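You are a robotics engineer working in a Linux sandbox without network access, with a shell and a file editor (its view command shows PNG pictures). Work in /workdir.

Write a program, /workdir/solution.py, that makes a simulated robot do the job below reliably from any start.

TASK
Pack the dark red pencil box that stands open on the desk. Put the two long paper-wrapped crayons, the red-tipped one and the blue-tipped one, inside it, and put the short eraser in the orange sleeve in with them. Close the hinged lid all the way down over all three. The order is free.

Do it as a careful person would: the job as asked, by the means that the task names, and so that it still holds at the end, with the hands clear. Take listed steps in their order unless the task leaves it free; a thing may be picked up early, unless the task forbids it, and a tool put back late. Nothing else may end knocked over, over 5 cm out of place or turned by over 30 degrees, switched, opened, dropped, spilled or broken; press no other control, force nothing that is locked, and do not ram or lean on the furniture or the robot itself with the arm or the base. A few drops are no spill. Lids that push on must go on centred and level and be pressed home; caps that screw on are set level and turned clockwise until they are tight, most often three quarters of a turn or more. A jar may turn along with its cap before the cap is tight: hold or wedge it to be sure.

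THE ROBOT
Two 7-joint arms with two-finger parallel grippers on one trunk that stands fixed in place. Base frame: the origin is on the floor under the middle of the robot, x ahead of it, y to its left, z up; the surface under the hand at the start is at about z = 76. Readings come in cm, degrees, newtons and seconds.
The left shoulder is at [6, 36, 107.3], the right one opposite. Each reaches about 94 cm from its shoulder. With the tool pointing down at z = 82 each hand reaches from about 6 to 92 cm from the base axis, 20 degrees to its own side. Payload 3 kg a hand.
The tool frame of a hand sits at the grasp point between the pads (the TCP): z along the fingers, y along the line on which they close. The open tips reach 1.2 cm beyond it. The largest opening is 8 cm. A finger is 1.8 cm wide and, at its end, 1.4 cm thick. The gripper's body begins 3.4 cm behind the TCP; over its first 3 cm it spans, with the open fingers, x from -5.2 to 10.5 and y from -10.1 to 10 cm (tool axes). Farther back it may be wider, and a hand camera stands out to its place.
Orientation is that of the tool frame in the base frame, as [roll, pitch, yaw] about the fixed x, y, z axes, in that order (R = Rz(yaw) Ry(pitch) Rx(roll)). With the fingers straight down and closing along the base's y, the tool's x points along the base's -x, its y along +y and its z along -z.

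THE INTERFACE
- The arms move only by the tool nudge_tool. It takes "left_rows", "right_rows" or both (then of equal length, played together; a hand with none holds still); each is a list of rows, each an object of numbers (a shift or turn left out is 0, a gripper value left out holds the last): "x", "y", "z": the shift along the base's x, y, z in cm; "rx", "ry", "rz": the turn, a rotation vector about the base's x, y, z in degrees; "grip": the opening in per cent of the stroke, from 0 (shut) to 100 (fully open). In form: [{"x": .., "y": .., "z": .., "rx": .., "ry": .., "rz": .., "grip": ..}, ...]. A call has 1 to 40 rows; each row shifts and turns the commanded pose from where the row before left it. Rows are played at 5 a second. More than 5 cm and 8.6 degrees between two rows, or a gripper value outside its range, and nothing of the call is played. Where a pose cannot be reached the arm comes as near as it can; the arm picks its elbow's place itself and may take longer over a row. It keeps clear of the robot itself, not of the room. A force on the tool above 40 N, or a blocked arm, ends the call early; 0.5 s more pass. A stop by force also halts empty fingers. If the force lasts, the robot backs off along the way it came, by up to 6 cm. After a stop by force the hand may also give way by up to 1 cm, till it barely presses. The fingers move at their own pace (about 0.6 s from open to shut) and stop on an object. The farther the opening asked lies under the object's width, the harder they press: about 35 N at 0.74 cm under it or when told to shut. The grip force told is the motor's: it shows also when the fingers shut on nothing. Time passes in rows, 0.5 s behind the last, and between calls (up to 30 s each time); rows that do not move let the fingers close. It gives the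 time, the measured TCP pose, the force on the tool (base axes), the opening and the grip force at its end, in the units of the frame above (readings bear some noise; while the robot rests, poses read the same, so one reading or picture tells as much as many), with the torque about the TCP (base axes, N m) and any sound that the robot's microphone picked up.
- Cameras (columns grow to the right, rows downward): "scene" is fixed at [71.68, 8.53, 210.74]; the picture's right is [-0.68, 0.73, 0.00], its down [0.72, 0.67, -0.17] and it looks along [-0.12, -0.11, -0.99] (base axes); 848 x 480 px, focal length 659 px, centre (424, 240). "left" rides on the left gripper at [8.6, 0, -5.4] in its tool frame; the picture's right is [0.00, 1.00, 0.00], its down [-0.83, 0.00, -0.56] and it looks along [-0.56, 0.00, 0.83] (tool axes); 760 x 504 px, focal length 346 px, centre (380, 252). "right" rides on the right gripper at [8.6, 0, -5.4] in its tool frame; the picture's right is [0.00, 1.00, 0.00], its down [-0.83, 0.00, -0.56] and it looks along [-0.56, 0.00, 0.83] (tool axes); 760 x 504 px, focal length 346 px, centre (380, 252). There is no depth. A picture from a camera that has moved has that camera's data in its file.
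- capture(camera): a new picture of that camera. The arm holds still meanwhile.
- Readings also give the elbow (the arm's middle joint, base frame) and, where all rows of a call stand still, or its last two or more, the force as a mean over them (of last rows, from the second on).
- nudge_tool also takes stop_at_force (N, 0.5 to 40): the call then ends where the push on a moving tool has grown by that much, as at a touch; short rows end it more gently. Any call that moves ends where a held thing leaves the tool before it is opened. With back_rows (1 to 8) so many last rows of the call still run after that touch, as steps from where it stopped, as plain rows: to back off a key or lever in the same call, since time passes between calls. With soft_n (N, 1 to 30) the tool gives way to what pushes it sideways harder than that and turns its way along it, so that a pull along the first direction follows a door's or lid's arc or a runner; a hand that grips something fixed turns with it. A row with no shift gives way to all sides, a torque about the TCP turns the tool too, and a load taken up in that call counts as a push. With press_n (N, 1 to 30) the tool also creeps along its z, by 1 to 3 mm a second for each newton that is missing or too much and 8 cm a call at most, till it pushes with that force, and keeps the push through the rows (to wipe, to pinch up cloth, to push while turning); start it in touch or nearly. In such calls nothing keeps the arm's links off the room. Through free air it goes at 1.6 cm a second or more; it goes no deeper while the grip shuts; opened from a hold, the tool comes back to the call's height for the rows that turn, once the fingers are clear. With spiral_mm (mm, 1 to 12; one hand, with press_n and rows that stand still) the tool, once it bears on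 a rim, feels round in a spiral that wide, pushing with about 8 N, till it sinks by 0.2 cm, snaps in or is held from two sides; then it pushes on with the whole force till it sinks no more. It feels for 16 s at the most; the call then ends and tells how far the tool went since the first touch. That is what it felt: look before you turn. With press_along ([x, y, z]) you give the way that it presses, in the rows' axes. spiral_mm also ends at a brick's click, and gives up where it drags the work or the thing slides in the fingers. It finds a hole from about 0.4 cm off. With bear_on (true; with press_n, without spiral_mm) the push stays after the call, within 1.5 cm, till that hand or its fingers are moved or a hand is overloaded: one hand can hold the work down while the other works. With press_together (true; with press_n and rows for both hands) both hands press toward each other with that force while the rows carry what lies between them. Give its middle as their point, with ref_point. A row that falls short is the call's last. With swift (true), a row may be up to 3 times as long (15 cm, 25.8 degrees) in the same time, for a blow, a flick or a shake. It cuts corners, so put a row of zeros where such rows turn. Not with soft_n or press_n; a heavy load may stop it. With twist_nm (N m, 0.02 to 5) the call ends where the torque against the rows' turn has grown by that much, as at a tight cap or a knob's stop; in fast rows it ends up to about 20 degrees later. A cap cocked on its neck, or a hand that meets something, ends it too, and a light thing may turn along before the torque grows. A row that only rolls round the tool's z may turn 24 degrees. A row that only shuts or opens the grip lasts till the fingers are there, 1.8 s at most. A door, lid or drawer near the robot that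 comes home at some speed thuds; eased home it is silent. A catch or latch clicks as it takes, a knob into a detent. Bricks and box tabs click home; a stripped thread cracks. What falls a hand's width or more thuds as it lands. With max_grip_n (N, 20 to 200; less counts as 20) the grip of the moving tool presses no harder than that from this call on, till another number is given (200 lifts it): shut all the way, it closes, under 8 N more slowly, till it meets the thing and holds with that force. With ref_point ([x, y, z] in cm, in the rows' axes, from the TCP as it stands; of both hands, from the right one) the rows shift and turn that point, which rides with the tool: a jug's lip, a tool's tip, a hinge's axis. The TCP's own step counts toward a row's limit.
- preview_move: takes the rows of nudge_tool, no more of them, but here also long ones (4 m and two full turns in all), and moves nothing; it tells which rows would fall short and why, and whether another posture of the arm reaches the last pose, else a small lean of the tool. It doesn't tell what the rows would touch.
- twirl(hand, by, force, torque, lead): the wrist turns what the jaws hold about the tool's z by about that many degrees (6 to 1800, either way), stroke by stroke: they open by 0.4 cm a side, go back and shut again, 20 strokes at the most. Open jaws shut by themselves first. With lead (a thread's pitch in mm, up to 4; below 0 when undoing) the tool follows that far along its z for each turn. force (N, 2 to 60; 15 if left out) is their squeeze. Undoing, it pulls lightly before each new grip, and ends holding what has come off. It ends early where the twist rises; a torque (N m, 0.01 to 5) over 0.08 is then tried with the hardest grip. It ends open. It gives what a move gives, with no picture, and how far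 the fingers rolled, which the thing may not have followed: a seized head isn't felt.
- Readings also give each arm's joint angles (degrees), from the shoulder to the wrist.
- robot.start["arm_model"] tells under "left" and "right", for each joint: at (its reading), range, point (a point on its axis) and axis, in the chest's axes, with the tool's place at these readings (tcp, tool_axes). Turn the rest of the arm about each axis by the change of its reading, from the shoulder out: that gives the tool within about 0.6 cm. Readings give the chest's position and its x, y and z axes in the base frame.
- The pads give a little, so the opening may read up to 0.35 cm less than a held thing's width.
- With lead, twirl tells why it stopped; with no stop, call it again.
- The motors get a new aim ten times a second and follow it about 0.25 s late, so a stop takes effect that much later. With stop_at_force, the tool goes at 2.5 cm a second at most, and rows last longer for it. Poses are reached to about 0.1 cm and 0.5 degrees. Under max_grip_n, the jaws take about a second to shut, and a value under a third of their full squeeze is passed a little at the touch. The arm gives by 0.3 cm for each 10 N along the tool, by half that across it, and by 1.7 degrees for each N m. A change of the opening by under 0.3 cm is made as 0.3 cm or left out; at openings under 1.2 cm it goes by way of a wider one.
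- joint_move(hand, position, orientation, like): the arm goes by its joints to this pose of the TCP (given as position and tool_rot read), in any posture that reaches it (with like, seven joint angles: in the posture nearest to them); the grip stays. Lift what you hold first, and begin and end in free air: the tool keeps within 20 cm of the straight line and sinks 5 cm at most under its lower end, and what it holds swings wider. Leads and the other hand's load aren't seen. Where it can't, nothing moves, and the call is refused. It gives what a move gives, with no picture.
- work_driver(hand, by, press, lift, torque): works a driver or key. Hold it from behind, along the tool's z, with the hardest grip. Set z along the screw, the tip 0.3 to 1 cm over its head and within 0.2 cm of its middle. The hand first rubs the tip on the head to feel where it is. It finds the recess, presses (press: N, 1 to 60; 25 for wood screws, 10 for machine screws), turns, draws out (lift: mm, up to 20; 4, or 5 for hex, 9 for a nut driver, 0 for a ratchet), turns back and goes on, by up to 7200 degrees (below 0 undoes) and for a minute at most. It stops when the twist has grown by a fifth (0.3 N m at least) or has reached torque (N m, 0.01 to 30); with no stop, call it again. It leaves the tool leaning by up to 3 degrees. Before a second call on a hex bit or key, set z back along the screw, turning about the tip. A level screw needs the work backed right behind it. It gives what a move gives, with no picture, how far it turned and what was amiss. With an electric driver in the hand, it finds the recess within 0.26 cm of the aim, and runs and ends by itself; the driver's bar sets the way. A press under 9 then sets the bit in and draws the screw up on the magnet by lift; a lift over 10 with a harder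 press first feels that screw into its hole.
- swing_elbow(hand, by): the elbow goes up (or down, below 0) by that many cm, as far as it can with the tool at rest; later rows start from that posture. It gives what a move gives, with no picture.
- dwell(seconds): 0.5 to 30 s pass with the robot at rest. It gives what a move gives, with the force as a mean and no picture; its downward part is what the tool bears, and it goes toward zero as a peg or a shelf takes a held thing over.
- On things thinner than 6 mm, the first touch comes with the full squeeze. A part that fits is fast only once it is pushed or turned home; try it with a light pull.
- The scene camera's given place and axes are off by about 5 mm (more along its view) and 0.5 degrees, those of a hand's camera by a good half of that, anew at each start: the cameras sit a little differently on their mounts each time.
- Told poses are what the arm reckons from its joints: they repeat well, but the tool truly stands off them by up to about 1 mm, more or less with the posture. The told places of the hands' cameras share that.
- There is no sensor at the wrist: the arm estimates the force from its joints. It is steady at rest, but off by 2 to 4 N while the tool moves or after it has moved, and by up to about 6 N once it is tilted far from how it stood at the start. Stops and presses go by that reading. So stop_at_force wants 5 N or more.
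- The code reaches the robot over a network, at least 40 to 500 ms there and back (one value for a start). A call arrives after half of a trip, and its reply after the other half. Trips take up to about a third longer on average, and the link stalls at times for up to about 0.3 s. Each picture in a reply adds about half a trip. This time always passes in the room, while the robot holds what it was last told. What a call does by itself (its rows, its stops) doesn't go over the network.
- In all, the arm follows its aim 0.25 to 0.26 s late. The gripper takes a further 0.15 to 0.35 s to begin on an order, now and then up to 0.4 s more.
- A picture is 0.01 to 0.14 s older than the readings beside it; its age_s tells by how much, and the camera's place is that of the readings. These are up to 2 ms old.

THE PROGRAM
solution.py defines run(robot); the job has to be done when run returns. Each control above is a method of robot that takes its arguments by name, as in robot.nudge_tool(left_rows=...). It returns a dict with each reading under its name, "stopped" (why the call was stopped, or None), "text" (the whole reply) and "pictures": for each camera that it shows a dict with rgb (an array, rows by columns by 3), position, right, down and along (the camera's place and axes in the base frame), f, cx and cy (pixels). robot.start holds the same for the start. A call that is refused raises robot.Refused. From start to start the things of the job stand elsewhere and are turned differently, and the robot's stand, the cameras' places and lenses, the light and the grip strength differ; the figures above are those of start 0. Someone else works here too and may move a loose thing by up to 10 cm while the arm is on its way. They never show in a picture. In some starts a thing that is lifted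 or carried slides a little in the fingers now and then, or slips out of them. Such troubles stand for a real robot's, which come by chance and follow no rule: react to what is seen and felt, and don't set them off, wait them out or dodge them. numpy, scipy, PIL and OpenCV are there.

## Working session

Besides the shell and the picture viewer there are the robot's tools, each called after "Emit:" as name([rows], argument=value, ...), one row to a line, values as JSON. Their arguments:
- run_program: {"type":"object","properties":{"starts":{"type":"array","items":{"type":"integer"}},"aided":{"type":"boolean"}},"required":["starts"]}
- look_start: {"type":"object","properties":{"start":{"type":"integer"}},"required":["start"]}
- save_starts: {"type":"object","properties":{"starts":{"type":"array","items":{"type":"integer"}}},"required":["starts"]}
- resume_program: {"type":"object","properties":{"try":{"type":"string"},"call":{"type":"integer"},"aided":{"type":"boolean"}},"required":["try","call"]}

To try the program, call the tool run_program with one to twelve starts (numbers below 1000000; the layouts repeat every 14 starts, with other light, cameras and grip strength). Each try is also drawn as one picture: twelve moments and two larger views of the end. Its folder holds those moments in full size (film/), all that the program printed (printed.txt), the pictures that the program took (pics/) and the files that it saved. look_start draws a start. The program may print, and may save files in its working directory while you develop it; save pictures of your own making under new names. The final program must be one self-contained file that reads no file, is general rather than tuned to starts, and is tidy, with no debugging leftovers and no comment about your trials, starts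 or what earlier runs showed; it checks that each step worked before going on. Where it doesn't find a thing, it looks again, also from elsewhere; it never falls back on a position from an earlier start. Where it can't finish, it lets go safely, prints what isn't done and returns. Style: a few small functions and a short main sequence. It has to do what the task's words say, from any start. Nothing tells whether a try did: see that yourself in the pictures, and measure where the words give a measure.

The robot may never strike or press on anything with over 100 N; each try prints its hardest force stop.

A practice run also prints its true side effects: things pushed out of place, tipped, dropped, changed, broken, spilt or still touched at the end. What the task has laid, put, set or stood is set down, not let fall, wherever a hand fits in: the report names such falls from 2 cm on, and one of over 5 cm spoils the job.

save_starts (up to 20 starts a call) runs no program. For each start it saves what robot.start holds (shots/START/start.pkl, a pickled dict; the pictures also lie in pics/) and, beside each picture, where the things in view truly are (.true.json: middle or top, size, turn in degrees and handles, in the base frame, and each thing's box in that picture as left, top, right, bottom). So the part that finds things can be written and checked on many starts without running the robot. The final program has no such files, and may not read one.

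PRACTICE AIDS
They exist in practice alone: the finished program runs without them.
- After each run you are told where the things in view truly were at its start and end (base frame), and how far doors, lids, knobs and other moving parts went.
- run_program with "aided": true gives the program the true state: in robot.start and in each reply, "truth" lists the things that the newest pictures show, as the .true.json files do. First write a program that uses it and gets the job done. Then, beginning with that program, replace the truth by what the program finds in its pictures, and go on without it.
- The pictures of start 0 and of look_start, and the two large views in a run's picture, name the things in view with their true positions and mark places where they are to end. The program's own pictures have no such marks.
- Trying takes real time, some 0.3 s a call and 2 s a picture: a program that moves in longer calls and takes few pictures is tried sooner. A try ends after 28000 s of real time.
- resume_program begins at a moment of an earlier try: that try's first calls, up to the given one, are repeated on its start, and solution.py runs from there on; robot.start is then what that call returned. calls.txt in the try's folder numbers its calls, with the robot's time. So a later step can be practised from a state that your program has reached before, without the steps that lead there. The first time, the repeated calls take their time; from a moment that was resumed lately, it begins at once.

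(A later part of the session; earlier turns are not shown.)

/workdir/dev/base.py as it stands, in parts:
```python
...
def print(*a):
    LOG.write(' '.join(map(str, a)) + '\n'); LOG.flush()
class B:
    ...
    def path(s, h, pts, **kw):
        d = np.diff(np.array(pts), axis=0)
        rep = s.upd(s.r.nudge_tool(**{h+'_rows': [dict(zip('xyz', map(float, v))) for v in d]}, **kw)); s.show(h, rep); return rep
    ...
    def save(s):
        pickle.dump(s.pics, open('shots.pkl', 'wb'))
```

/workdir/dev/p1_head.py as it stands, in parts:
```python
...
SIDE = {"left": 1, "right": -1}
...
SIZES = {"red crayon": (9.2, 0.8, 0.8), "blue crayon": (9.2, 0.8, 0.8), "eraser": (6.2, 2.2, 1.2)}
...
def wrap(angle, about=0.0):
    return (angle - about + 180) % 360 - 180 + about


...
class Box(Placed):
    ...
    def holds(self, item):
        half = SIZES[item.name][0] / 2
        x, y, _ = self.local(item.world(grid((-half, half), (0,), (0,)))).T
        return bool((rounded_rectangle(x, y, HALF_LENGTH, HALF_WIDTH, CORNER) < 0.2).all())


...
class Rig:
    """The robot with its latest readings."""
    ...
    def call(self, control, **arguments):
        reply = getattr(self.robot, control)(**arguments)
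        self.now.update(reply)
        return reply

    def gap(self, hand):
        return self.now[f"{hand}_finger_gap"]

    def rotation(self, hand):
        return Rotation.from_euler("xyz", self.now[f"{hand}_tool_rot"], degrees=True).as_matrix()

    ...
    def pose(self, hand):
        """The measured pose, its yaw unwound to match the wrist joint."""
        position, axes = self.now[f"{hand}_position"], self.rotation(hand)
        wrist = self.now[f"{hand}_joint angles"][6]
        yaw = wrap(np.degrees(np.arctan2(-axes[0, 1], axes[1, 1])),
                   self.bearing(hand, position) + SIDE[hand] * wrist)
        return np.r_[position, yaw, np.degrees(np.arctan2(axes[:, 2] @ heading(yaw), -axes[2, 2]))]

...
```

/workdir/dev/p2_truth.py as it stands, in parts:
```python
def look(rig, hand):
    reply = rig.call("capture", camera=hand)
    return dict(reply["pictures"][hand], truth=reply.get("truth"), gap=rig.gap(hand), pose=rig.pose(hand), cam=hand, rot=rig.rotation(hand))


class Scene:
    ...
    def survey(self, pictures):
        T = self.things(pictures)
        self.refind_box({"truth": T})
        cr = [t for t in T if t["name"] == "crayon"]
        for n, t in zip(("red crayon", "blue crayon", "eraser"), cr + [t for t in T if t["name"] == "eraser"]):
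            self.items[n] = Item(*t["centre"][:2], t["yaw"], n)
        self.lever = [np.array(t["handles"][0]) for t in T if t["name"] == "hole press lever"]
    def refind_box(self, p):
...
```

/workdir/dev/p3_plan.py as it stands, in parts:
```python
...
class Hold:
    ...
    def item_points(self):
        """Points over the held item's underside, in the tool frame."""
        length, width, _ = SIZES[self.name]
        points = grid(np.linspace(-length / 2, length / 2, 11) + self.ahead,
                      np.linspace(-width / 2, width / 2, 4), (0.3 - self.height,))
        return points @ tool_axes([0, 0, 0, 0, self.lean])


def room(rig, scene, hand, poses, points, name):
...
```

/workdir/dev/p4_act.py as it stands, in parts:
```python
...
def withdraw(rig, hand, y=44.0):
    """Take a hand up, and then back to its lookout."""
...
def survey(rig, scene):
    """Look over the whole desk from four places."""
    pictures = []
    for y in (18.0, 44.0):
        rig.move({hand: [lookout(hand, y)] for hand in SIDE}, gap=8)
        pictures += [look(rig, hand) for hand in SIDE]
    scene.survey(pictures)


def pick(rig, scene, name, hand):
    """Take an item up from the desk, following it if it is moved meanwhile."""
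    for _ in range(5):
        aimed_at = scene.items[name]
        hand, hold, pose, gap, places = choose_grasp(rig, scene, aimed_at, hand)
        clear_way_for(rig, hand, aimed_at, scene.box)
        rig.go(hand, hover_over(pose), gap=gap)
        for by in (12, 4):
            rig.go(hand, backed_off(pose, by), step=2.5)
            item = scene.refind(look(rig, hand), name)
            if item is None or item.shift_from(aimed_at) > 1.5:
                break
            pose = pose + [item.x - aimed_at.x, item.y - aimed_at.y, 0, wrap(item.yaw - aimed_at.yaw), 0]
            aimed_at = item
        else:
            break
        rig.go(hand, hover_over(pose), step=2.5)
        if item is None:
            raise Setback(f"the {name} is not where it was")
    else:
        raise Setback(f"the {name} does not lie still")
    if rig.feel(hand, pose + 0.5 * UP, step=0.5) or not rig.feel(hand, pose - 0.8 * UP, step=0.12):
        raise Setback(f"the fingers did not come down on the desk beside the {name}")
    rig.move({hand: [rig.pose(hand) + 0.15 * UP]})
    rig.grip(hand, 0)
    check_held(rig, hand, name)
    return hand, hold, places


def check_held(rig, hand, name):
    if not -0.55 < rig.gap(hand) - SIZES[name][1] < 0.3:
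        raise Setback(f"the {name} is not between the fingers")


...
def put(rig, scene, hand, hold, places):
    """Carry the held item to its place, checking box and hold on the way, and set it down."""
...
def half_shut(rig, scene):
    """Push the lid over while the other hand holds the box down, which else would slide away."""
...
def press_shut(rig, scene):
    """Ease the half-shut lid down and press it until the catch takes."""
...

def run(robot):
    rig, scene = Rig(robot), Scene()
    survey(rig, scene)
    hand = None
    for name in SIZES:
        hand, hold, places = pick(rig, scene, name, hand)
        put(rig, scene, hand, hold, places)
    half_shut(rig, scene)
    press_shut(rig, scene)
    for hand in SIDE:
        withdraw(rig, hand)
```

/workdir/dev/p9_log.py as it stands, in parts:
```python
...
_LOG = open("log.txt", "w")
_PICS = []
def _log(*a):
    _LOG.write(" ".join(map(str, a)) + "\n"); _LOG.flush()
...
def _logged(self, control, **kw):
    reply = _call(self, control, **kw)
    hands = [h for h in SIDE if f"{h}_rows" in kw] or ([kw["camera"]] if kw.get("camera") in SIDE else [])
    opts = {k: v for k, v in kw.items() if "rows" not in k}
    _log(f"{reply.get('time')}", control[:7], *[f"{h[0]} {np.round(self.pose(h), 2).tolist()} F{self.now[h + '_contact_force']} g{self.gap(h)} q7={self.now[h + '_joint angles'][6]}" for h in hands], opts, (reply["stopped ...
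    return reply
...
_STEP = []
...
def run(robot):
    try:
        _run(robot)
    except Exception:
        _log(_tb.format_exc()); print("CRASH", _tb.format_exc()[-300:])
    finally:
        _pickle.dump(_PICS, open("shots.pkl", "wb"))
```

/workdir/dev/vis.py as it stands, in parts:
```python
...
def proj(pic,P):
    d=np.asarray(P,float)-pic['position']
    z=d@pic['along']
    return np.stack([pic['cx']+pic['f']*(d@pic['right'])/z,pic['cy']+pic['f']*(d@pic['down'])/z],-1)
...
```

View /workdir/pics/sheet.png

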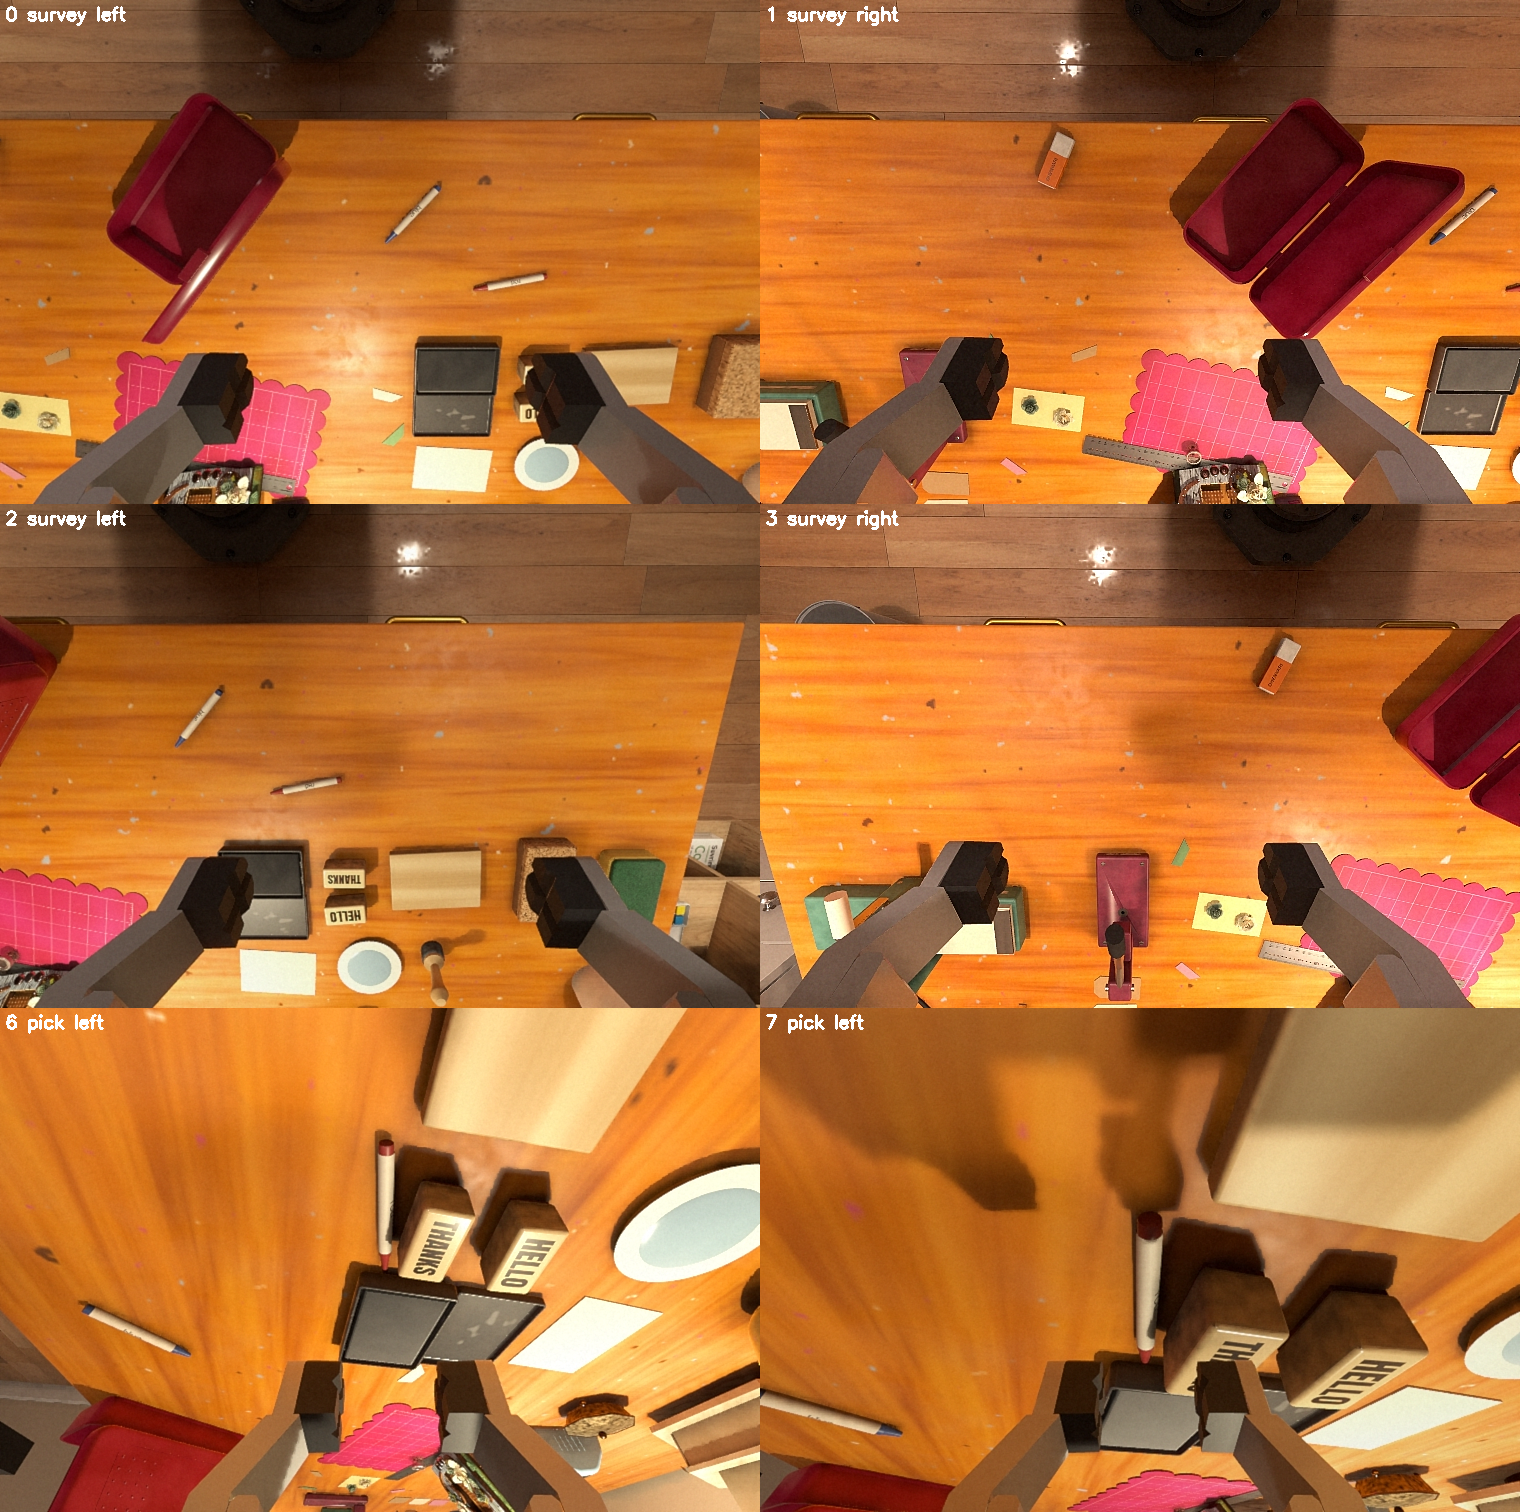

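```bash
cd /workdir; python3 - <<'E'
s=open('dev/p4_act.py').read()
i=s.index('def run(robot):')
s=s[:i]+'''def run(robot):
    rig, scene = Rig(robot), Scene()
    for _ in range(9):
        try:
            survey(rig, scene)
            left_out = [name for name in SIZES if not scene.box.holds(scene.items[name])]
            if not left_out:
                break
            hand, hold, places = pick(rig, scene, left_out[0], None)
            put(rig, scene, hand, hold, places)
        except Setback as setback:
            print(setback)
        for hand in SIDE:
            withdraw(rig, hand)
    half_shut(rig, scene)
    press_shut(rig, scene)
    for hand in SIDE:
        withdraw(rig, hand)
    survey(rig, scene)


'''
s=s.replace("    check_held(rig, hand, name)\n    return hand","    look(rig, hand)\n    check_held(rig, hand, name)\n    return hand")
open('dev/p4_act.py','w').write(s)
s=open('dev/p2_truth.py').read()
s=s.replace('''        self.lever =''','''        self.lever =''')
open('dev/p2_truth.py','w').write(s)
s=open('dev/p9_log.py').read()
s=s.replace('''    return reply
Rig.call''','''    for h in hands:
        for t in reply.get("truth") or []:
            if t["name"] in ("crayon", "eraser") and self.gap(h) < 2.4 and t["centre"][2] > 77.5:
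                d = (np.array(t["centre"]) - self.now[h + "_position"]) @ self.rotation(h)
                if np.linalg.norm(d) < 5 and control == "capture": _log("   INHAND", t["name"], d.round(2).tolist(), "dyaw", round(wrap(2 * (t["yaw"] - self.pose(h)[3])) / 2), "tilt", t.get("tilt"), t.get("size"))
    return reply
Rig.call''')
s=s.replace('''    _log(f"{reply.get('time')}",''','''    if control != "capture" or not _STEP or _STEP[-1] != "survey": _log(f"{reply.get('time')}",''')
s=s.replace("_PICS = []","_PICS = []\n_STEP = []").replace("    return p\n_STEP = []\n","    return p\n")
s=s.replace('print("CRASH", _tb.format_exc()[-300:])','print("CRASH", _tb.format_exc()[-120:])')
open('dev/p9_log.py','w').write(s)
E
cat dev/p1_head.py dev/p2_truth.py dev/p3_plan.py dev/p4_act.py dev/p9_log.py > solution.py; python3 -c "import ast;ast.parse(open('solution.py').read())"
```

```text
(no output)
```

Emit:
run_program(starts=[7,8,9,10,11,12,13,16], aided=true)

```text
start 7: the program ran to its end; ended at 238 s after 166 calls; force stops 0; side effects: none; picture: runs/009_start7/film.png
truly, at the start (base frame, cm): crayon middle [67.5, 19.5, 76.4], turned -66.0 degrees; pencil box middle [60.8, -4.3, 77.7], turned -8.0 degrees; crayon middle [63.5, 32.7, 76.4], turned 79.0 degrees; eraser middle [54.3, -34.8, 76.6], turned 97.0 degrees; pencil box lid middle [61.9, 3.4, 84.7], turned to 100.0 degrees (shut 0.0, open 100.0); hole press lever middle [81.6, -41.0, 89.5], turned to -0.0 degrees (shut 0.0, open 30.0); chipboard scrap middle [79.0, -20.1, 76.1], turned -65.0 degrees; chipboard scrap middle [78.2, -32.9, 76.1], turned -20.0 degrees
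truly, at the end (base frame, cm): pencil box middle [60.9, -4.3, 77.7], turned -8.0 degrees; pencil box lid middle [60.9, -4.3, 80.6], turned to -0.0 degrees (shut 0.0, open 100.0); hole press lever middle [81.6, -41.0, 89.5], turned to -0.0 degrees (shut 0.0, open 30.0); hole press pin middle [86.5, -41.0, 83.0], slid to -0.0 (shut 0.0, open 2.2); rubber stamp middle [80.0, 44.0, 77.4], turned -90.0 degrees; embosser crank middle [79.3, -69.0, 87.2], turned to 0.0 degrees (shut 0.0, open 720.0); chipboard scrap middle [78.2, -32.9, 76.1], turned -20.0 degrees; rubber stamp middle [85.5, 44.0, 77.4], turned -85.0 degrees; hole press middle [85.3, -41.0, 81.0], turned -90.0 degrees; wooden plaque middle [81.5, 56.0, 76.6], turned -87.0 degrees; ink pad middle [84.0, 33.0, 76.8], turned -90.0 degrees
truly, parts that move: pencil box lid turns from 0 (shut) to 100 (open) degrees: 100 at the start, -0 to 100 on the way, -0 at the end; hole press lever turns from 0 (shut) to 30 (open) degrees: -0 at the start, -0 to -0 on the way, -0 at the end; hole press pin slides from 0 (shut) to 22 (open) mm: -0 at the start, -0 to -0 on the way, -0 at the end; embosser crank turns from 0 (shut) to 720 (open) degrees: 0 at the start, 0 to 0 on the way, 0 at the end; middle desk drawer slides from 0 (shut) to 320 (open) mm: 0 at the start, 0 to 0 on the way, 0 at the end; embosser bed slides from 0 (shut) to 120 (open) mm: 0 at the start, 0 to 0 on the way, 0 at the end; left desk drawer slides from 0 (shut) to 320 (open) mm: 0 at the start, 0 to 0 on the way, 0 at the end; right desk drawer slides from 0 (shut) to 320 (open) mm: 0 at the start, 0 to 0 on the way, 0 at the end
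the right hand did not get where it was sent (stopped in row 9 (right hand): the held thing left the tool; the commanded pose is now the measured one)

start 8: the program ran to its end; ended at 249 s after 192 calls; force stops 0; side effects: none; picture: runs/009_start8/film.png
truly, at the start (base frame, cm): crayon middle [54.4, 44.6, 76.4], turned 56.0 degrees; pencil box middle [59.6, 6.8, 77.7], turned 179.0 degrees; crayon middle [49.1, 23.8, 76.4], turned 117.0 degrees; eraser middle [64.2, -33.4, 76.6], turned -143.0 degrees; pencil box lid middle [59.4, -1.0, 84.7], turned to 100.0 degrees (shut 0.0, open 100.0); hole press lever middle [76.6, -36.0, 89.5], turned to -0.0 degrees (shut 0.0, open 30.0); chipboard scrap middle [74.0, -15.1, 76.1], turned -65.0 degrees; self-adhesive rose middle [84.0, -18.5, 76.6], turned -53.0 degrees; chipboard scrap middle [73.2, -27.9, 76.1], turned -20.0 degrees; self-adhesive rose middle [82.0, -23.0, 76.6], turned -16.0 degrees; waxed backing card middle [83.0, -20.7, 76.0], turned -98.0 degrees; hole press pin middle [81.5, -36.0, 83.0], slid to -0.0 (shut 0.0, open 2.2); sequin pot lid middle [89.3, 0.2, 77.8], turned -90.0 degrees; pink craft mat middle [85.8, 5.0, 76.1], turned -103.0 degrees; hole press middle [80.3, -36.0, 81.0], turned -90.0 degrees; ink pad middle [79.0, 38.0, 76.8], turned -90.0 degrees
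truly, at the end (base frame, cm): pencil box middle [59.8, 7.0, 77.7], turned 178.0 degrees; pencil box lid middle [59.8, 7.0, 80.6], turned to -0.0 degrees (shut 0.0, open 100.0); hole press lever middle [76.6, -36.0, 89.5], turned to -0.0 degrees (shut 0.0, open 30.0); embosser crank middle [74.3, -64.0, 87.2], turned to 0.0 degrees (shut 0.0, open 720.0); hole press pin middle [81.5, -36.0, 83.0], slid to -0.0 (shut 0.0, open 2.2); rubber stamp middle [75.0, 49.0, 77.4], turned -90.0 degrees; ink pad middle [79.0, 38.0, 76.8], turned -90.0 degrees; rubber stamp middle [80.5, 49.0, 77.4], turned -85.0 degrees; hole press middle [80.3, -36.0, 81.0], turned -90.0 degrees; chipboard scrap middle [73.2, -27.9, 76.1], turned -20.0 degrees; embosser bed middle [82.5, -57.8, 79.8], slid to 0.0 (shut 0.0, open 12.0); wooden plaque middle [76.5, 61.0, 76.6], turned -87.0 degrees; chipboard scrap middle [80.1, 28.9, 76.1], turned -105.0 degrees; embossing press middle [82.5, -64.0, 81.1], turned -90.0 degrees
truly, parts that move: pencil box lid turns from 0 (shut) to 100 (open) degrees: 100 at the start, -0 to 100 on the way, -0 at the end; hole press lever turns from 0 (shut) to 30 (open) degrees: -0 at the start, -0 to -0 on the way, -0 at the end; hole press pin slides from 0 (shut) to 22 (open) mm: -0 at the start, -0 to -0 on the way, -0 at the end; embosser crank turns from 0 (shut) to 720 (open) degrees: 0 at the start, 0 to 0 on the way, 0 at the end; embosser bed slides from 0 (shut) to 120 (open) mm: 0 at the start, 0 to 0 on the way, 0 at the end; embosser roller turns from 0 (shut) to 360 (open) degrees: -0 at the start, -0 to -0 on the way, -0 at the end; left desk drawer slides from 0 (shut) to 320 (open) mm: 0 at the start, 0 to 0 on the way, 0 at the end; middle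 desk drawer slides from 0 (shut) to 320 (open) mm: 0 at the start, 0 to 0 on the way, 0 at the end
the left hand did not get where it was sent (stopped in row 4 (left hand): the held thing left the tool; the commanded pose is now the measured one)
the right hand did not get where it was sent (stopped in row 5 (right hand): the held thing left the tool; the commanded pose is now the measured one)

start 9: the program ran to its end; ended at 207 s after 167 calls; force stops 0; side effects: none; picture: runs/009_start9/film.png
truly, at the start (base frame, cm): crayon middle [56.4, 2.2, 76.4], turned 18.0 degrees; pencil box middle [61.4, -15.4, 77.7], turned 168.0 degrees; crayon middle [57.2, 18.5, 76.4], turned -165.0 degrees; eraser middle [59.4, -39.0, 76.6], turned -71.0 degrees; pencil box lid middle [59.8, -23.0, 84.7], turned to 100.0 degrees (shut 0.0, open 100.0); hole press lever middle [81.6, -46.0, 89.5], turned to -0.0 degrees (shut 0.0, open 30.0); chipboard scrap middle [85.1, 18.9, 76.1], turned -105.0 degrees; chipboard scrap middle [78.2, -37.9, 76.1], turned -20.0 degrees; chipboard scrap middle [79.0, -25.1, 76.1], turned -65.0 degrees; ink pad middle [84.0, 28.0, 76.8], turned -90.0 degrees; hole press pin middle [86.5, -46.0, 83.0], slid to -0.0 (shut 0.0, open 2.2); chipboard scrap middle [91.6, 20.3, 76.1], turned -40.0 degrees; self-adhesive rose middle [87.0, -33.0, 76.6], turned -16.0 degrees; rubber stamp middle [80.0, 39.0, 77.4], turned -90.0 degrees; pink craft mat middle [90.8, -5.0, 76.1], turned -103.0 degrees; hole press middle [85.3, -46.0, 81.0], turned -90.0 degrees
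truly, at the end (base frame, cm): pencil box middle [61.5, -15.6, 77.7], turned 168.0 degrees; pencil box lid middle [61.5, -15.6, 80.6], turned to -0.0 degrees (shut 0.0, open 100.0); hole press lever middle [81.6, -46.0, 89.5], turned to -0.0 degrees (shut 0.0, open 30.0); rubber stamp middle [80.0, 39.0, 77.4], turned -90.0 degrees; chipboard scrap middle [78.2, -37.9, 76.1], turned -20.0 degrees; wooden plaque middle [81.5, 51.0, 76.6], turned -87.0 degrees; hole press middle [85.3, -46.0, 81.0], turned -90.0 degrees; rubber stamp middle [85.5, 39.0, 77.4], turned -85.0 degrees; embosser crank middle [79.3, -74.0, 87.2], turned to 0.0 degrees (shut 0.0, open 720.0); chipboard scrap middle [79.0, -25.1, 76.1], turned -65.0 degrees; ink pad middle [84.0, 28.0, 76.8], turned -90.0 degrees; sanding block middle [81.0, 65.0, 77.5], turned 0.0 degrees; self-adhesive rose middle [87.0, -33.0, 76.6], turned -16.0 degrees
truly, parts that move: pencil box lid turns from 0 (shut) to 100 (open) degrees: 100 at the start, -0 to 100 on the way, -0 at the end; hole press lever turns from 0 (shut) to 30 (open) degrees: -0 at the start, -0 to -0 on the way, -0 at the end; hole press pin slides from 0 (shut) to 22 (open) mm: -0 at the start, -0 to -0 on the way, -0 at the end; embosser crank turns from 0 (shut) to 720 (open) degrees: 0 at the start, 0 to 0 on the way, 0 at the end; middle desk drawer slides from 0 (shut) to 320 (open) mm: 0 at the start, 0 to 0 on the way, 0 at the end; left desk drawer slides from 0 (shut) to 320 (open) mm: 0 at the start, 0 to 0 on the way, 0 at the end; right desk drawer slides from 0 (shut) to 320 (open) mm: 0 at the start, 0 to 0 on the way, 0 at the end; embosser bed slides from 0 (shut) to 120 (open) mm: 0 at the start, 0 to 0 on the way, 0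 at the end

start 10: the program ran to its end; ended at 204 s after 142 calls; force stops 0; side effects: none; picture: runs/009_start10/film.png
truly, at the start (base frame, cm): crayon middle [56.8, 34.8, 76.4], turned 98.0 degrees; pencil box middle [51.3, 13.7, 77.7], turned 107.0 degrees; crayon middle [45.7, 30.6, 76.4], turned -165.0 degrees; eraser middle [43.2, -9.5, 76.6], turned 58.0 degrees; pencil box lid middle [43.8, 11.5, 84.7], turned to 100.0 degrees (shut 0.0, open 100.0); rubber stamp middle [70.0, 44.0, 77.4], turned -90.0 degrees; ink pad middle [74.0, 33.0, 76.8], turned -90.0 degrees; rubber stamp middle [75.5, 44.0, 77.4], turned -85.0 degrees; wooden plaque middle [71.5, 56.0, 76.6], turned -87.0 degrees; chipboard scrap middle [69.0, -20.1, 76.1], turned -65.0 degrees; chipboard scrap middle [75.1, 23.9, 76.1], turned -105.0 degrees; middle desk drawer middle [58.1, 0.0, 65.3], slid to 0.0 (shut 0.0, open 32.0); pink craft mat middle [80.8, 0.0, 76.1], turned -103.0 degrees; sequin pot lid middle [84.3, -4.9, 77.8], turned -90.0 degrees; left desk drawer middle [58.2, 55.0, 65.3], slid to 0.0 (shut 0.0, open 32.0); chipboard scrap middle [81.6, 25.3, 76.1], turned -40.0 degrees
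truly, at the end (base frame, cm): pencil box middle [51.3, 13.7, 77.7], turned 107.0 degrees; pencil box lid middle [51.4, 13.7, 80.6], turned to -0.0 degrees (shut 0.0, open 100.0); hole press lever middle [71.6, -41.0, 89.5], turned to -0.0 degrees (shut 0.0, open 30.0); hole press pin middle [76.5, -41.0, 83.0], slid to -0.0 (shut 0.0, open 2.2); rubber stamp middle [70.0, 44.0, 77.4], turned -90.0 degrees; embosser crank middle [69.3, -69.0, 87.2], turned to 0.0 degrees (shut 0.0, open 720.0); hole press middle [75.2, -41.0, 81.0], turned -90.0 degrees; rubber stamp middle [75.5, 44.0, 77.4], turned -85.0 degrees; chipboard scrap middle [68.2, -33.0, 76.1], turned -20.0 degrees; ink pad middle [74.0, 33.0, 76.8], turned -90.0 degrees; wooden plaque middle [71.5, 56.0, 76.6], turned -87.0 degrees; embosser bed middle [77.5, -62.8, 79.8], slid to 0.0 (shut 0.0, open 12.0); paint dauber middle [83.5, 56.0, 80.1], turned -90.0 degrees; self-adhesive rose middle [77.0, -28.0, 76.6], turned -16.0 degrees; embosser roller middle [77.5, -69.0, 82.0], turned to -0.0 degrees (shut 0.0, open 360.0); chipboard scrap middle [75.1, 23.9, 76.1], turned -105.0 degrees
truly, parts that move: pencil box lid turns from 0 (shut) to 100 (open) degrees: 100 at the start, -0 to 100 on the way, -0 at the end; middle desk drawer slides from 0 (shut) to 320 (open) mm: 0 at the start, 0 to 0 on the way, 0 at the end; left desk drawer slides from 0 (shut) to 320 (open) mm: 0 at the start, 0 to 0 on the way, 0 at the end; hole press lever turns from 0 (shut) to 30 (open) degrees: -0 at the start, -0 to -0 on the way, -0 at the end; hole press pin slides from 0 (shut) to 22 (open) mm: -0 at the start, -0 to -0 on the way, -0 at the end; embosser bed slides from 0 (shut) to 120 (open) mm: 0 at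 the start, 0 to 0 on the way, 0 at the end; embosser crank turns from 0 (shut) to 720 (open) degrees: 0 at the start, 0 to 0 on the way, 0 at the end; embosser roller turns from 0 (shut) to 360 (open) degrees: -0 at the start, -0 to -0 on the way, -0 at the end

start 11: the program ran to its end; ended at 245 s after 150 calls; force stops 0; side effects: none; picture: runs/009_start11/film.png
truly, at the start (base frame, cm): crayon middle [72.4, 32.3, 76.4], turned 100.0 degrees; pencil box middle [59.9, -3.6, 77.7], turned 11.0 degrees; crayon middle [52.0, 30.1, 76.4], turned 67.0 degrees; eraser middle [69.3, -42.6, 76.6], turned 127.0 degrees; pencil box lid middle [58.5, 4.1, 84.7], turned to 100.0 degrees (shut 0.0, open 100.0); hole press lever middle [81.6, -41.0, 89.5], turned to -0.0 degrees (shut 0.0, open 30.0)
truly, at the end (base frame, cm): pencil box middle [60.1, -3.5, 77.7], turned 11.0 degrees; pencil box lid middle [60.1, -3.6, 80.6], turned to -0.0 degrees (shut 0.0, open 100.0); hole press lever middle [81.6, -41.0, 89.5], turned to -0.0 degrees (shut 0.0, open 30.0); hole press pin middle [86.5, -41.0, 83.0], slid to -0.0 (shut 0.0, open 2.2); rubber stamp middle [80.0, 44.0, 77.4], turned -90.0 degrees; embosser crank middle [79.3, -69.0, 87.2], turned to 0.0 degrees (shut 0.0, open 720.0); chipboard scrap middle [78.2, -32.9, 76.1], turned -20.0 degrees; rubber stamp middle [85.5, 44.0, 77.4], turned -85.0 degrees; wooden plaque middle [81.5, 56.0, 76.6], turned -87.0 degrees; hole press middle [85.3, -41.0, 81.0], turned -90.0 degrees; ink pad middle [84.0, 33.0, 76.8], turned -90.0 degrees; embosser bed middle [87.5, -62.8, 79.8], slid to 0.0 (shut 0.0, open 12.0)
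truly, parts that move: pencil box lid turns from 0 (shut) to 100 (open) degrees: 100 at the start, 0 to 100 on the way, -0 at the end; hole press lever turns from 0 (shut) to 30 (open) degrees: -0 at the start, -0 to -0 on the way, -0 at the end; hole press pin slides from 0 (shut) to 22 (open) mm: -0 at the start, -0 to -0 on the way, -0 at the end; embosser bed slides from 0 (shut) to 120 (open) mm: 0 at the start, 0 to 0 on the way, 0 at the end; embosser crank turns from 0 (shut) to 720 (open) degrees: 0 at the start, 0 to 0 on the way, 0 at the end; left desk drawer slides from 0 (shut) to 320 (open) mm: 0 at the start, 0 to 0 on the way, 0 at the end; middle desk drawer slides from 0 (shut) to 320 (open) mm: 0 at the start, 0 to 0 on the way, 0 at the end; right desk drawer slides from 0 (shut) to 320 (open) mm: 0 at the start, 0 to 0 on the way, 0 at the end

start 12: the program ran to its end; ended at 248 s after 192 calls; force stops 0; side effects: none; picture: runs/009_start12/film.png
truly, at the start (base frame, cm): crayon middle [47.2, 26.8, 76.4], turned -106.0 degrees; pencil box middle [62.4, -19.2, 77.7], turned -88.0 degrees; crayon middle [61.9, 15.2, 76.4], turned -151.0 degrees; eraser middle [65.5, -42.9, 76.6], turned -101.0 degrees; pencil box lid middle [70.2, -19.0, 84.7], turned to 100.0 degrees (shut 0.0, open 100.0); hole press lever middle [76.6, -41.0, 89.5], turned to -0.0 degrees (shut 0.0, open 30.0); chipboard scrap middle [80.1, 23.9, 76.1], turned -105.0 degrees; chipboard scrap middle [73.2, -33.0, 76.1], turned -20.0 degrees; pink craft mat middle [85.8, 0.0, 76.1], turned -103.0 degrees; ink pad middle [79.0, 33.0, 76.8], turned -90.0 degrees; hole press pin middle [81.5, -41.0, 83.0], slid to -0.0 (shut 0.0, open 2.2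)
truly, at the end (base frame, cm): crayon middle [62.3, -14.8, 76.7], turned -38.0 degrees; pencil box middle [62.4, -19.3, 77.7], turned -88.0 degrees; crayon middle [62.6, -23.8, 76.7], turned -138.0 degrees; eraser middle [61.9, -18.8, 76.9], turned 166.0 degrees; pencil box lid middle [65.6, -19.2, 84.7], turned to 53.4 degrees (shut 0.0, open 100.0); hole press lever middle [76.6, -41.0, 89.5], turned to -0.0 degrees (shut 0.0, open 30.0); chipboard scrap middle [74.0, -20.1, 76.1], turned -65.0 degrees; chipboard scrap middle [73.2, -33.0, 76.1], turned -20.0 degrees; hole press pin middle [81.5, -41.0, 83.0], slid to -0.0 (shut 0.0, open 2.2); middle desk drawer middle [63.1, 0.0, 65.3], slid to 0.0 (shut 0.0, open 32.0); self-adhesive rose middle [84.0, -23.5, 76.6], turned -53.0 degrees; self-adhesive rose middle [82.0, -28.0, 76.6], turned -16.0 degrees; waxed backing card middle [83.0, -25.8, 76.0], turned -98.0 degrees; embosser crank middle [74.3, -69.0, 87.2], turned to 0.0 degrees (shut 0.0, open 720.0); pink craft mat middle [85.8, 0.0, 76.1], turned -103.0 degrees; hole press middle [80.2, -41.0, 81.0], turned -90.0 degrees
truly, parts that move: pencil box lid turns from 0 (shut) to 100 (open) degrees: 100 at the start, 53.4 to 100 on the way, 53.4 at the end; hole press lever turns from 0 (shut) to 30 (open) degrees: -0 at the start, -0 to -0 on the way, -0 at the end; hole press pin slides from 0 (shut) to 22 (open) mm: -0 at the start, -0 to -0 on the way, -0 at the end; embosser bed slides from 0 (shut) to 120 (open) mm: 0 at the start, 0 to 0 on the way, 0 at the end; embosser crank turns from 0 (shut) to 720 (open) degrees: 0 at the start, 0 to 0 on the way, 0 at the end; middle desk drawer slides from 0 (shut) to 320 (open) mm: 0 at the start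, 0 to 0 on the way, 0 at the end; right desk drawer slides from 0 (shut) to 320 (open) mm: 0 at the start, 0 to 0 on the way, 0 at the end; roller yoke slides from 0 (shut) to 3 (open) mm: -0 at the start, -0 to -0 on the way, -0 at the end
the left hand did not get where it was sent (stopped in row 5 (left hand): the held thing left the tool; the commanded pose is now the measured one)
the right hand did not get where it was sent (stopped in row 6 (right hand): the held thing left the tool; the commanded pose is now the measured one)
CRASH ine 529, in choose_last_stroke
    raise Setback("no hand gets at the lid")
<run_path>.Setback: no hand gets at the lid

start 13: the program ran to its end; ended at 222 s after 142 calls; force stops 0; side effects: none; picture: runs/009_start13/film.png
truly, at the start (base frame, cm): crayon middle [62.7, 28.5, 76.4], turned 56.0 degrees; pencil box middle [52.5, -4.3, 77.7], turned -130.0 degrees; crayon middle [59.7, 39.8, 76.4], turned -170.0 degrees; eraser middle [62.2, -25.9, 76.6], turned 124.0 degrees; pencil box lid middle [58.5, -9.3, 84.7], turned to 100.0 degrees (shut 0.0, open 100.0); hole press lever middle [76.6, -36.0, 89.5], turned to -0.0 degrees (shut 0.0, open 30.0); chipboard scrap middle [74.0, -15.1, 76.1], turned -65.0 degrees; chipboard scrap middle [73.2, -28.0, 76.1], turned -20.0 degrees; self-adhesive rose middle [82.0, -23.0, 76.6], turned -16.0 degrees; hole press pin middle [81.5, -36.0, 83.0], slid to -0.0 (shut 0.0, open 2.2); self-adhesive rose middle [84.0, -18.5, 76.6], turned -53.0 degrees; waxed backing card middle [83.0, -20.8, 76.0], turned -98.0 degrees; ink pad middle [79.0, 38.0, 76.8], turned -90.0 degrees; hole press middle [80.2, -36.0, 81.0], turned -90.0 degrees; rubber stamp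 middle [75.0, 49.0, 77.4], turned -90.0 degrees; chipboard scrap middle [80.1, 28.9, 76.1], turned -105.0 degrees
truly, at the end (base frame, cm): pencil box middle [52.7, -4.5, 77.7], turned -130.0 degrees; pencil box lid middle [52.7, -4.5, 80.6], turned to -0.0 degrees (shut 0.0, open 100.0); hole press lever middle [76.6, -36.0, 89.5], turned to -0.0 degrees (shut 0.0, open 30.0); embosser crank middle [74.3, -64.0, 87.2], turned to 0.0 degrees (shut 0.0, open 720.0); hole press pin middle [81.5, -36.0, 83.0], slid to -0.0 (shut 0.0, open 2.2); rubber stamp middle [75.0, 49.0, 77.4], turned -90.0 degrees; ink pad middle [79.0, 38.0, 76.8], turned -90.0 degrees; rubber stamp middle [80.5, 49.0, 77.4], turned -85.0 degrees; hole press middle [80.2, -36.0, 81.0], turned -90.0 degrees; chipboard scrap middle [73.2, -28.0, 76.1], turned -20.0 degrees; embosser bed middle [82.5, -57.8, 79.8], slid to 0.0 (shut 0.0, open 12.0); wooden plaque middle [76.5, 61.0, 76.6], turned -87.0 degrees; embosser roller middle [82.5, -64.0, 82.0], turned to -0.0 degrees (shut 0.0, open 360.0); chipboard scrap middle [80.1, 28.9, 76.1], turned -105.0 degrees; embossing press middle [82.5, -64.0, 81.1], turned -90.0 degrees
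truly, parts that move: pencil box lid turns from 0 (shut) to 100 (open) degrees: 100 at the start, -0 to 100 on the way, -0 at the end; hole press lever turns from 0 (shut) to 30 (open) degrees: -0 at the start, -0 to -0 on the way, -0 at the end; hole press pin slides from 0 (shut) to 22 (open) mm: -0 at the start, -0 to -0 on the way, -0 at the end; embosser crank turns from 0 (shut) to 720 (open) degrees: 0 at the start, 0 to 0 on the way, 0 at the end; embosser bed slides from 0 (shut) to 120 (open) mm: 0 at the start, 0 to 0 on the way, 0 at the end; embosser roller turns from 0 (shut) to 360 (open) degrees: -0 at the start, -0 to -0 on the way, -0 at the end; middle desk drawer slides from 0 (shut) to 320 (open) mm: 0 at the start, 0 to 0 on the way, 0 at the end; left desk drawer slides from 0 (shut) to 320 (open) mm: 0 at the start, 0 to 0 on the way, 0 at the end

start 16: the program ran to its end; ended at 227 s after 143 calls; force stops 0; side effects: none; picture: runs/009_start16/film.png
truly, at the start (base frame, cm): crayon middle [59.8, 8.4, 76.4], turned 110.0 degrees; pencil box middle [69.6, -8.8, 77.7], turned 83.0 degrees; crayon middle [51.8, 33.8, 76.4], turned -108.0 degrees; eraser middle [57.8, -13.1, 76.6], turned 157.0 degrees; pencil box lid middle [61.9, -7.9, 84.7], turned to 100.0 degrees (shut 0.0, open 100.0); hole press lever middle [81.6, -36.0, 89.5], turned to -0.0 degrees (shut 0.0, open 30.0); hole press pin middle [86.5, -36.0, 83.0], slid to -0.0 (shut 0.0, open 2.2); chipboard scrap middle [78.2, -28.0, 76.1], turned -20.0 degrees; chipboard scrap middle [79.0, -15.1, 76.1], turned -65.0 degrees; hole press middle [85.2, -36.0, 81.0], turned -90.0 degrees; self-adhesive rose middle [87.0, -23.0, 76.6], turned -16.0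 degrees; waxed backing card middle [88.0, -20.8, 76.0], turned -98.0 degrees; self-adhesive rose middle [89.0, -18.5, 76.6], turned -53.0 degrees; chipboard scrap middle [85.1, 28.9, 76.1], turned -105.0 degrees; ink pad middle [84.0, 38.0, 76.8], turned -90.0 degrees
truly, at the end (base frame, cm): pencil box middle [69.5, -8.8, 77.7], turned 84.0 degrees; pencil box lid middle [69.5, -8.8, 80.6], turned to -0.0 degrees (shut 0.0, open 100.0); hole press lever middle [81.6, -36.0, 89.5], turned to -0.0 degrees (shut 0.0, open 30.0); rubber stamp middle [80.0, 49.0, 77.4], turned -90.0 degrees; hole press pin middle [86.5, -36.0, 83.0], slid to -0.0 (shut 0.0, open 2.2); ink pad middle [84.0, 38.0, 76.8], turned -90.0 degrees; rubber stamp middle [85.5, 49.0, 77.4], turned -85.0 degrees; chipboard scrap middle [78.2, -28.0, 76.1], turned -20.0 degrees; hole press middle [85.2, -36.0, 81.0], turned -90.0 degrees; embosser bed middle [87.5, -57.8, 79.8], slid to 0.0 (shut 0.0, open 12.0); wooden plaque middle [81.5, 61.0, 76.6], turned -87.0 degrees; embosser roller middle [87.5, -64.0, 82.0], turned to -0.0 degrees (shut 0.0, open 360.0); chipboard scrap middle [85.1, 28.9, 76.1], turned -105.0 degrees
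truly, parts that move: pencil box lid turns from 0 (shut) to 100 (open) degrees: 100 at the start, -0 to 100 on the way, -0 at the end; hole press lever turns from 0 (shut) to 30 (open) degrees: -0 at the start, -0 to -0 on the way, -0 at the end; hole press pin slides from 0 (shut) to 22 (open) mm: -0 at the start, -0 to -0 on the way, -0 at the end; embosser crank turns from 0 (shut) to 720 (open) degrees: 0 at the start, 0 to 0 on the way, 0 at the end; embosser bed slides from 0 (shut) to 120 (open) mm: 0 at the start, 0 to 0 on the way, 0 at the end; embosser roller turns from 0 (shut) to 360 (open) degrees: -0 at the start, -0 to -0 on the way, -0 at the end; middle desk drawer slides from 0 (shut) to 320 (open) mm: 0 at the start, 0 to 0 on the way, 0 at the end; left desk drawer slides from 0 (shut) to 320 (open) mm: 0 at the start, 0 to 0 on the way, 0 at the end
```

```bash
cd /workdir; for k in 7 8 9 10 11 12 13 16; do echo "--- $k"; grep -h "INHAND\|== put\|left the tool" runs/009_start$k/log.txt | grep -v '^!!' | sed 's/nudge_t//; s/stopped in row.*measured/LEFT/; s/Hold(name=//; s/ F\[.*left the tool.*/ SLIP/' | cut -c1-100 | awk '{printf "%s | ", $0} /== put/{print ""}' | sed 's/   INHAND//g; s/crayon //g; s/eraser //g; s/, /,/g; s/dyaw /y/g; s/tilt /t/g; s/ \[[0-9.]*,[0-9.]*,[0-9.]*\] |/ |/g'; echo; done | cut -c1-250; grep -h "preview" runs/009_start12/log.txt | tail -3 | cut -c1-260
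```

```text
--- 7
== put ['left','red crayon',lean=12,ahead=1.4)] | 
 [-0.95,0.09,1.31] y0 t9 |  [-1.0,0.1,1.3] y0 t9 | == put ['left','blue crayon',lean=12,ahead=1.4)] | 
 [-1.14,-0.01,1.37] y0 t0 |  [-1.22,0.0,1.4] y0 t0 | == put ['right','eraser',lean=0,ahead=1.4)] | 
122.1  r [58.56,-12.82,86.1,72.7,0.2] SLIP | == put ['right','eraser',lean=0,ahead=1.4)] | 
 [-1.41,-0.07,0.9] y0 t5 |  [-1.37,-0.01,0.84] y0 t5 | 
--- 8
== put ['left','red crayon',lean=12,ahead=1.4)] | 
 [-1.05,0.04,1.41] y0 t0 |  [-1.05,0.16,1.51] y0 t1 | == put ['left','blue crayon',lean=12,ahead=1.4)] | 
68.1  l [59.8,22.06,85.94,-84.96,12.0] SLIP | == put ['left','blue crayon',lean=12,ahead=1.4)] | 
 [-1.2,0.08,1.36] y1 t73 |  [-1.16,-0.02,1.52] y0 t71 | == put ['right','eraser',lean=22,ahead=1.4)] | 
133.7  r [59.5,-37.01,88.74,36.92,22.1] SLIP | == put ['right','eraser',lean=0,ahead=0.0)] | 
 [0.08,-0.0,0.8] y0 t0 |  [0.03,-0.03,0.91] y0 t0 | 
--- 9
== put ['left','red crayon',lean=12,ahead=1.4)] | 
 [-1.17,-0.03,1.4] y0 t0 |  [-1.13,0.01,1.43] y0 t1 | == put ['left','blue crayon',lean=12,ahead=1.4)] | 
 [-1.11,0.05,1.45] y0 t0 |  [-1.15,0.02,1.36] y0 t0 | == put ['right','eraser',lean=0,ahead=1.4)] | 
 [-1.38,0.03,0.79] y0 t1 |  [-1.38,0.05,0.76] y0 t0 | 
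--- 10
== put ['left','red crayon',lean=12,ahead=1.4)] | 
 [-1.09,-0.03,1.38] y0 t2 |  [-1.06,-0.08,1.46] y0 t1 | == put ['left','blue crayon',lean=12,ahead=1.4)] | 
 [-0.98,0.01,1.63] y0 t3 |  [-1.04,0.04,1.63] y0 t3 | == put ['right','eraser',lean=0,ahead=1.4)] | 
 [-1.45,-0.03,0.75] y0 t0 |  [-1.47,0.02,0.81] y0 t0 | 
--- 11
== put ['left','red crayon',lean=12,ahead=1.4)] | 
 [-1.1,0.02,1.43] y0 t1 |  [-1.13,-0.03,1.44] y0 t1 | == put ['left','blue crayon',lean=12,ahead=1.4)] | 
 [-1.31,0.0,1.58] y0 t172 |  [-1.4,0.02,1.66] y0 t172 | == put ['right','eraser',lean=12,ahead=1.4)] | 
 [-1.12,-0.1,1.18] y0 t0 |  [-1.07,-0.05,1.16] y0 t0 | 
--- 12
== put ['left','red crayon',lean=12,ahead=1.4)] | 
27.5  l [51.9,17.38,86.01,-86.52,11.8] SLIP | == put ['left','red crayon',lean=12,ahead=1.4)] | 
 [-1.09,-0.03,1.32] y0 t35 |  [-1.05,0.01,1.38] y0 t35 | == put ['right','blue crayon',lean=12,ahead=1.4)] | 
 [-0.98,-0.07,1.53] y0 t4 |  [-1.03,-0.02,1.54] y0 t3 | == put ['right','eraser',lean=12,ahead=1.4)] | 
155.6  r [64.69,-47.24,91.5,78.96,12.1] SLIP | == put ['right','eraser',lean=0,ahead=1.4)] | 
 [-1.48,-0.01,0.93] y1 t176 |  [-1.47,0.02,1.02] y0 t176 | 
--- 13
== put ['left','red crayon',lean=12,ahead=1.4)] | 
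 [-1.16,0.01,1.32] y0 t0 |  [-1.19,0.04,1.41] y0 t0 | == put ['left','blue crayon',lean=12,ahead=1.4)] | 
 [-1.14,0.03,1.33] y0 t0 |  [-1.15,-0.03,1.34] y0 t1 | == put ['right','eraser',lean=0,ahead=1.4)] | 
 [-1.81,0.02,0.82] y0 t0 |  [-1.8,0.04,0.79] y1 t0 | 
--- 16
== put ['left','red crayon',lean=12,ahead=1.4)] | 
 [-1.11,-0.06,1.32] y0 t1 |  [-1.18,-0.06,1.44] y0 t1 | == put ['right','blue crayon',lean=22,ahead=0.7)] | 
 [-0.22,0.04,1.35] y0 t1 |  [-0.29,0.09,1.42] y0 t1 | == put ['right','eraser',lean=22,ahead=1.4)] | 
 [-0.71,0.06,1.35] y0 t0 |  [-0.7,0.17,1.32] y0 t0 | 
   preview refuses right [59.3, -19.4, 83.3, 92.0, 0.0] right hand would fall short: row 9, 10, 11, 12, 13, 14, 15 (row 9: the arm would meet the other arm; short by 0.9 cm and 0.0 degrees; no clear posture reaches the last pose from here; it does with the
   preview refuses right [59.3, -19.4, 83.3, 212.0, 0.0] right hand would fall short: row 12, 13, 14, 15, 16, 17 (row 12: the arm would meet the other arm; short by 1.0 cm and 0.0 degrees; no clear posture reaches the last pose from here; it does with the t
   preview refuses right [59.3, -19.4, 83.3, -88.0, 0.0] right hand would fall short: row 3, 4, 5, 6, 7, 8, 9, 10, 11, 12, 13, 14, 15 (row 3: the arm would meet the other arm; short by 2.3 cm and 8.0 degrees; no clear posture reaches the last pose from here
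```

```bash
cd /workdir; cat > dev/data.py <<'E'
import glob,pickle,numpy as np
RUNS=sorted(glob.glob('/workdir/runs/00[7-9]_*/shots.pkl'))
def runs(pattern=None):
    for f in (sorted(glob.glob(f'/workdir/runs/{pattern}/shots.pkl')) if pattern else RUNS):
        yield f.split('/')[-2], pickle.load(open(f,'rb'))
def things(p,name): return [t for t in (p.get('truth') or []) if t['name']==name]
E
cat > /tmp/a.py <<'E'
import sys; sys.path.insert(0,'/workdir/dev')
from data import *; from vis import *
rows=[]
def crop(p,t,z):
    a=np.radians(t['yaw']); u=np.array([np.cos(a),np.sin(a),0]); v=np.array([np.sin(a),-np.cos(a),0])
    A,B=np.meshgrid(np.arange(-6.5,6.5,.0667),np.arange(-2.2,2.2,.0667))
    uv=proj(p,np.array(t['centre'])+[0,0,z]+A[...,None]*u+B[...,None]*v).astype(np.float32)-.5
    return cv2.remap(p['rgb'],uv[...,0],uv[...,1],cv2.INTER_LINEAR)
for name,P in runs():
    r=[]
    def best(ps,nm,k):
        c=[(np.hypot(*(np.array(t['centre'])-p['position'])[:2]),i,p,t) for i,p in enumerate(ps) for t in things(p,nm)[k:k+1]]
        return min(c,key=lambda x:x[:2])[2:] if c else None
    sv=P[:4]; pk=[p for p in P if p['step']=='pick']; last=[p for p in P if p['step'] in('half_shut',)][:1]
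    for ps,nm,k,z in ((sv,'crayon',0,.1),(sv,'crayon',-1,.1),(sv,'eraser',0,.6),(pk[:1],'crayon',0,.1),([p for p in pk if p['pose'][2]>85][-1:],'eraser',0,.6),([p for p in pk if 80<p['pose'][2]<85][-1:],'eraser',0,.6),(last,'crayon',0,.1),(last,'eraser',0,.6)):
        if k==-1:
            c=[(abs(t['centre'][1]-p['position'][1]),i,p,t) for i,p in enumerate(ps) for t in things(p,nm)[1:]]
            b=min(c,key=lambda x:x[:2])[2:] if c else None
        else: b=best(ps,nm,k)
        r.append(crop(*b,z) if b else np.zeros((66,195,3),np.uint8))
    rows.append(np.hstack(r))
save('sheet',np.vstack(rows))
E
python3 /tmp/a.py
```

```text
(no output)
```

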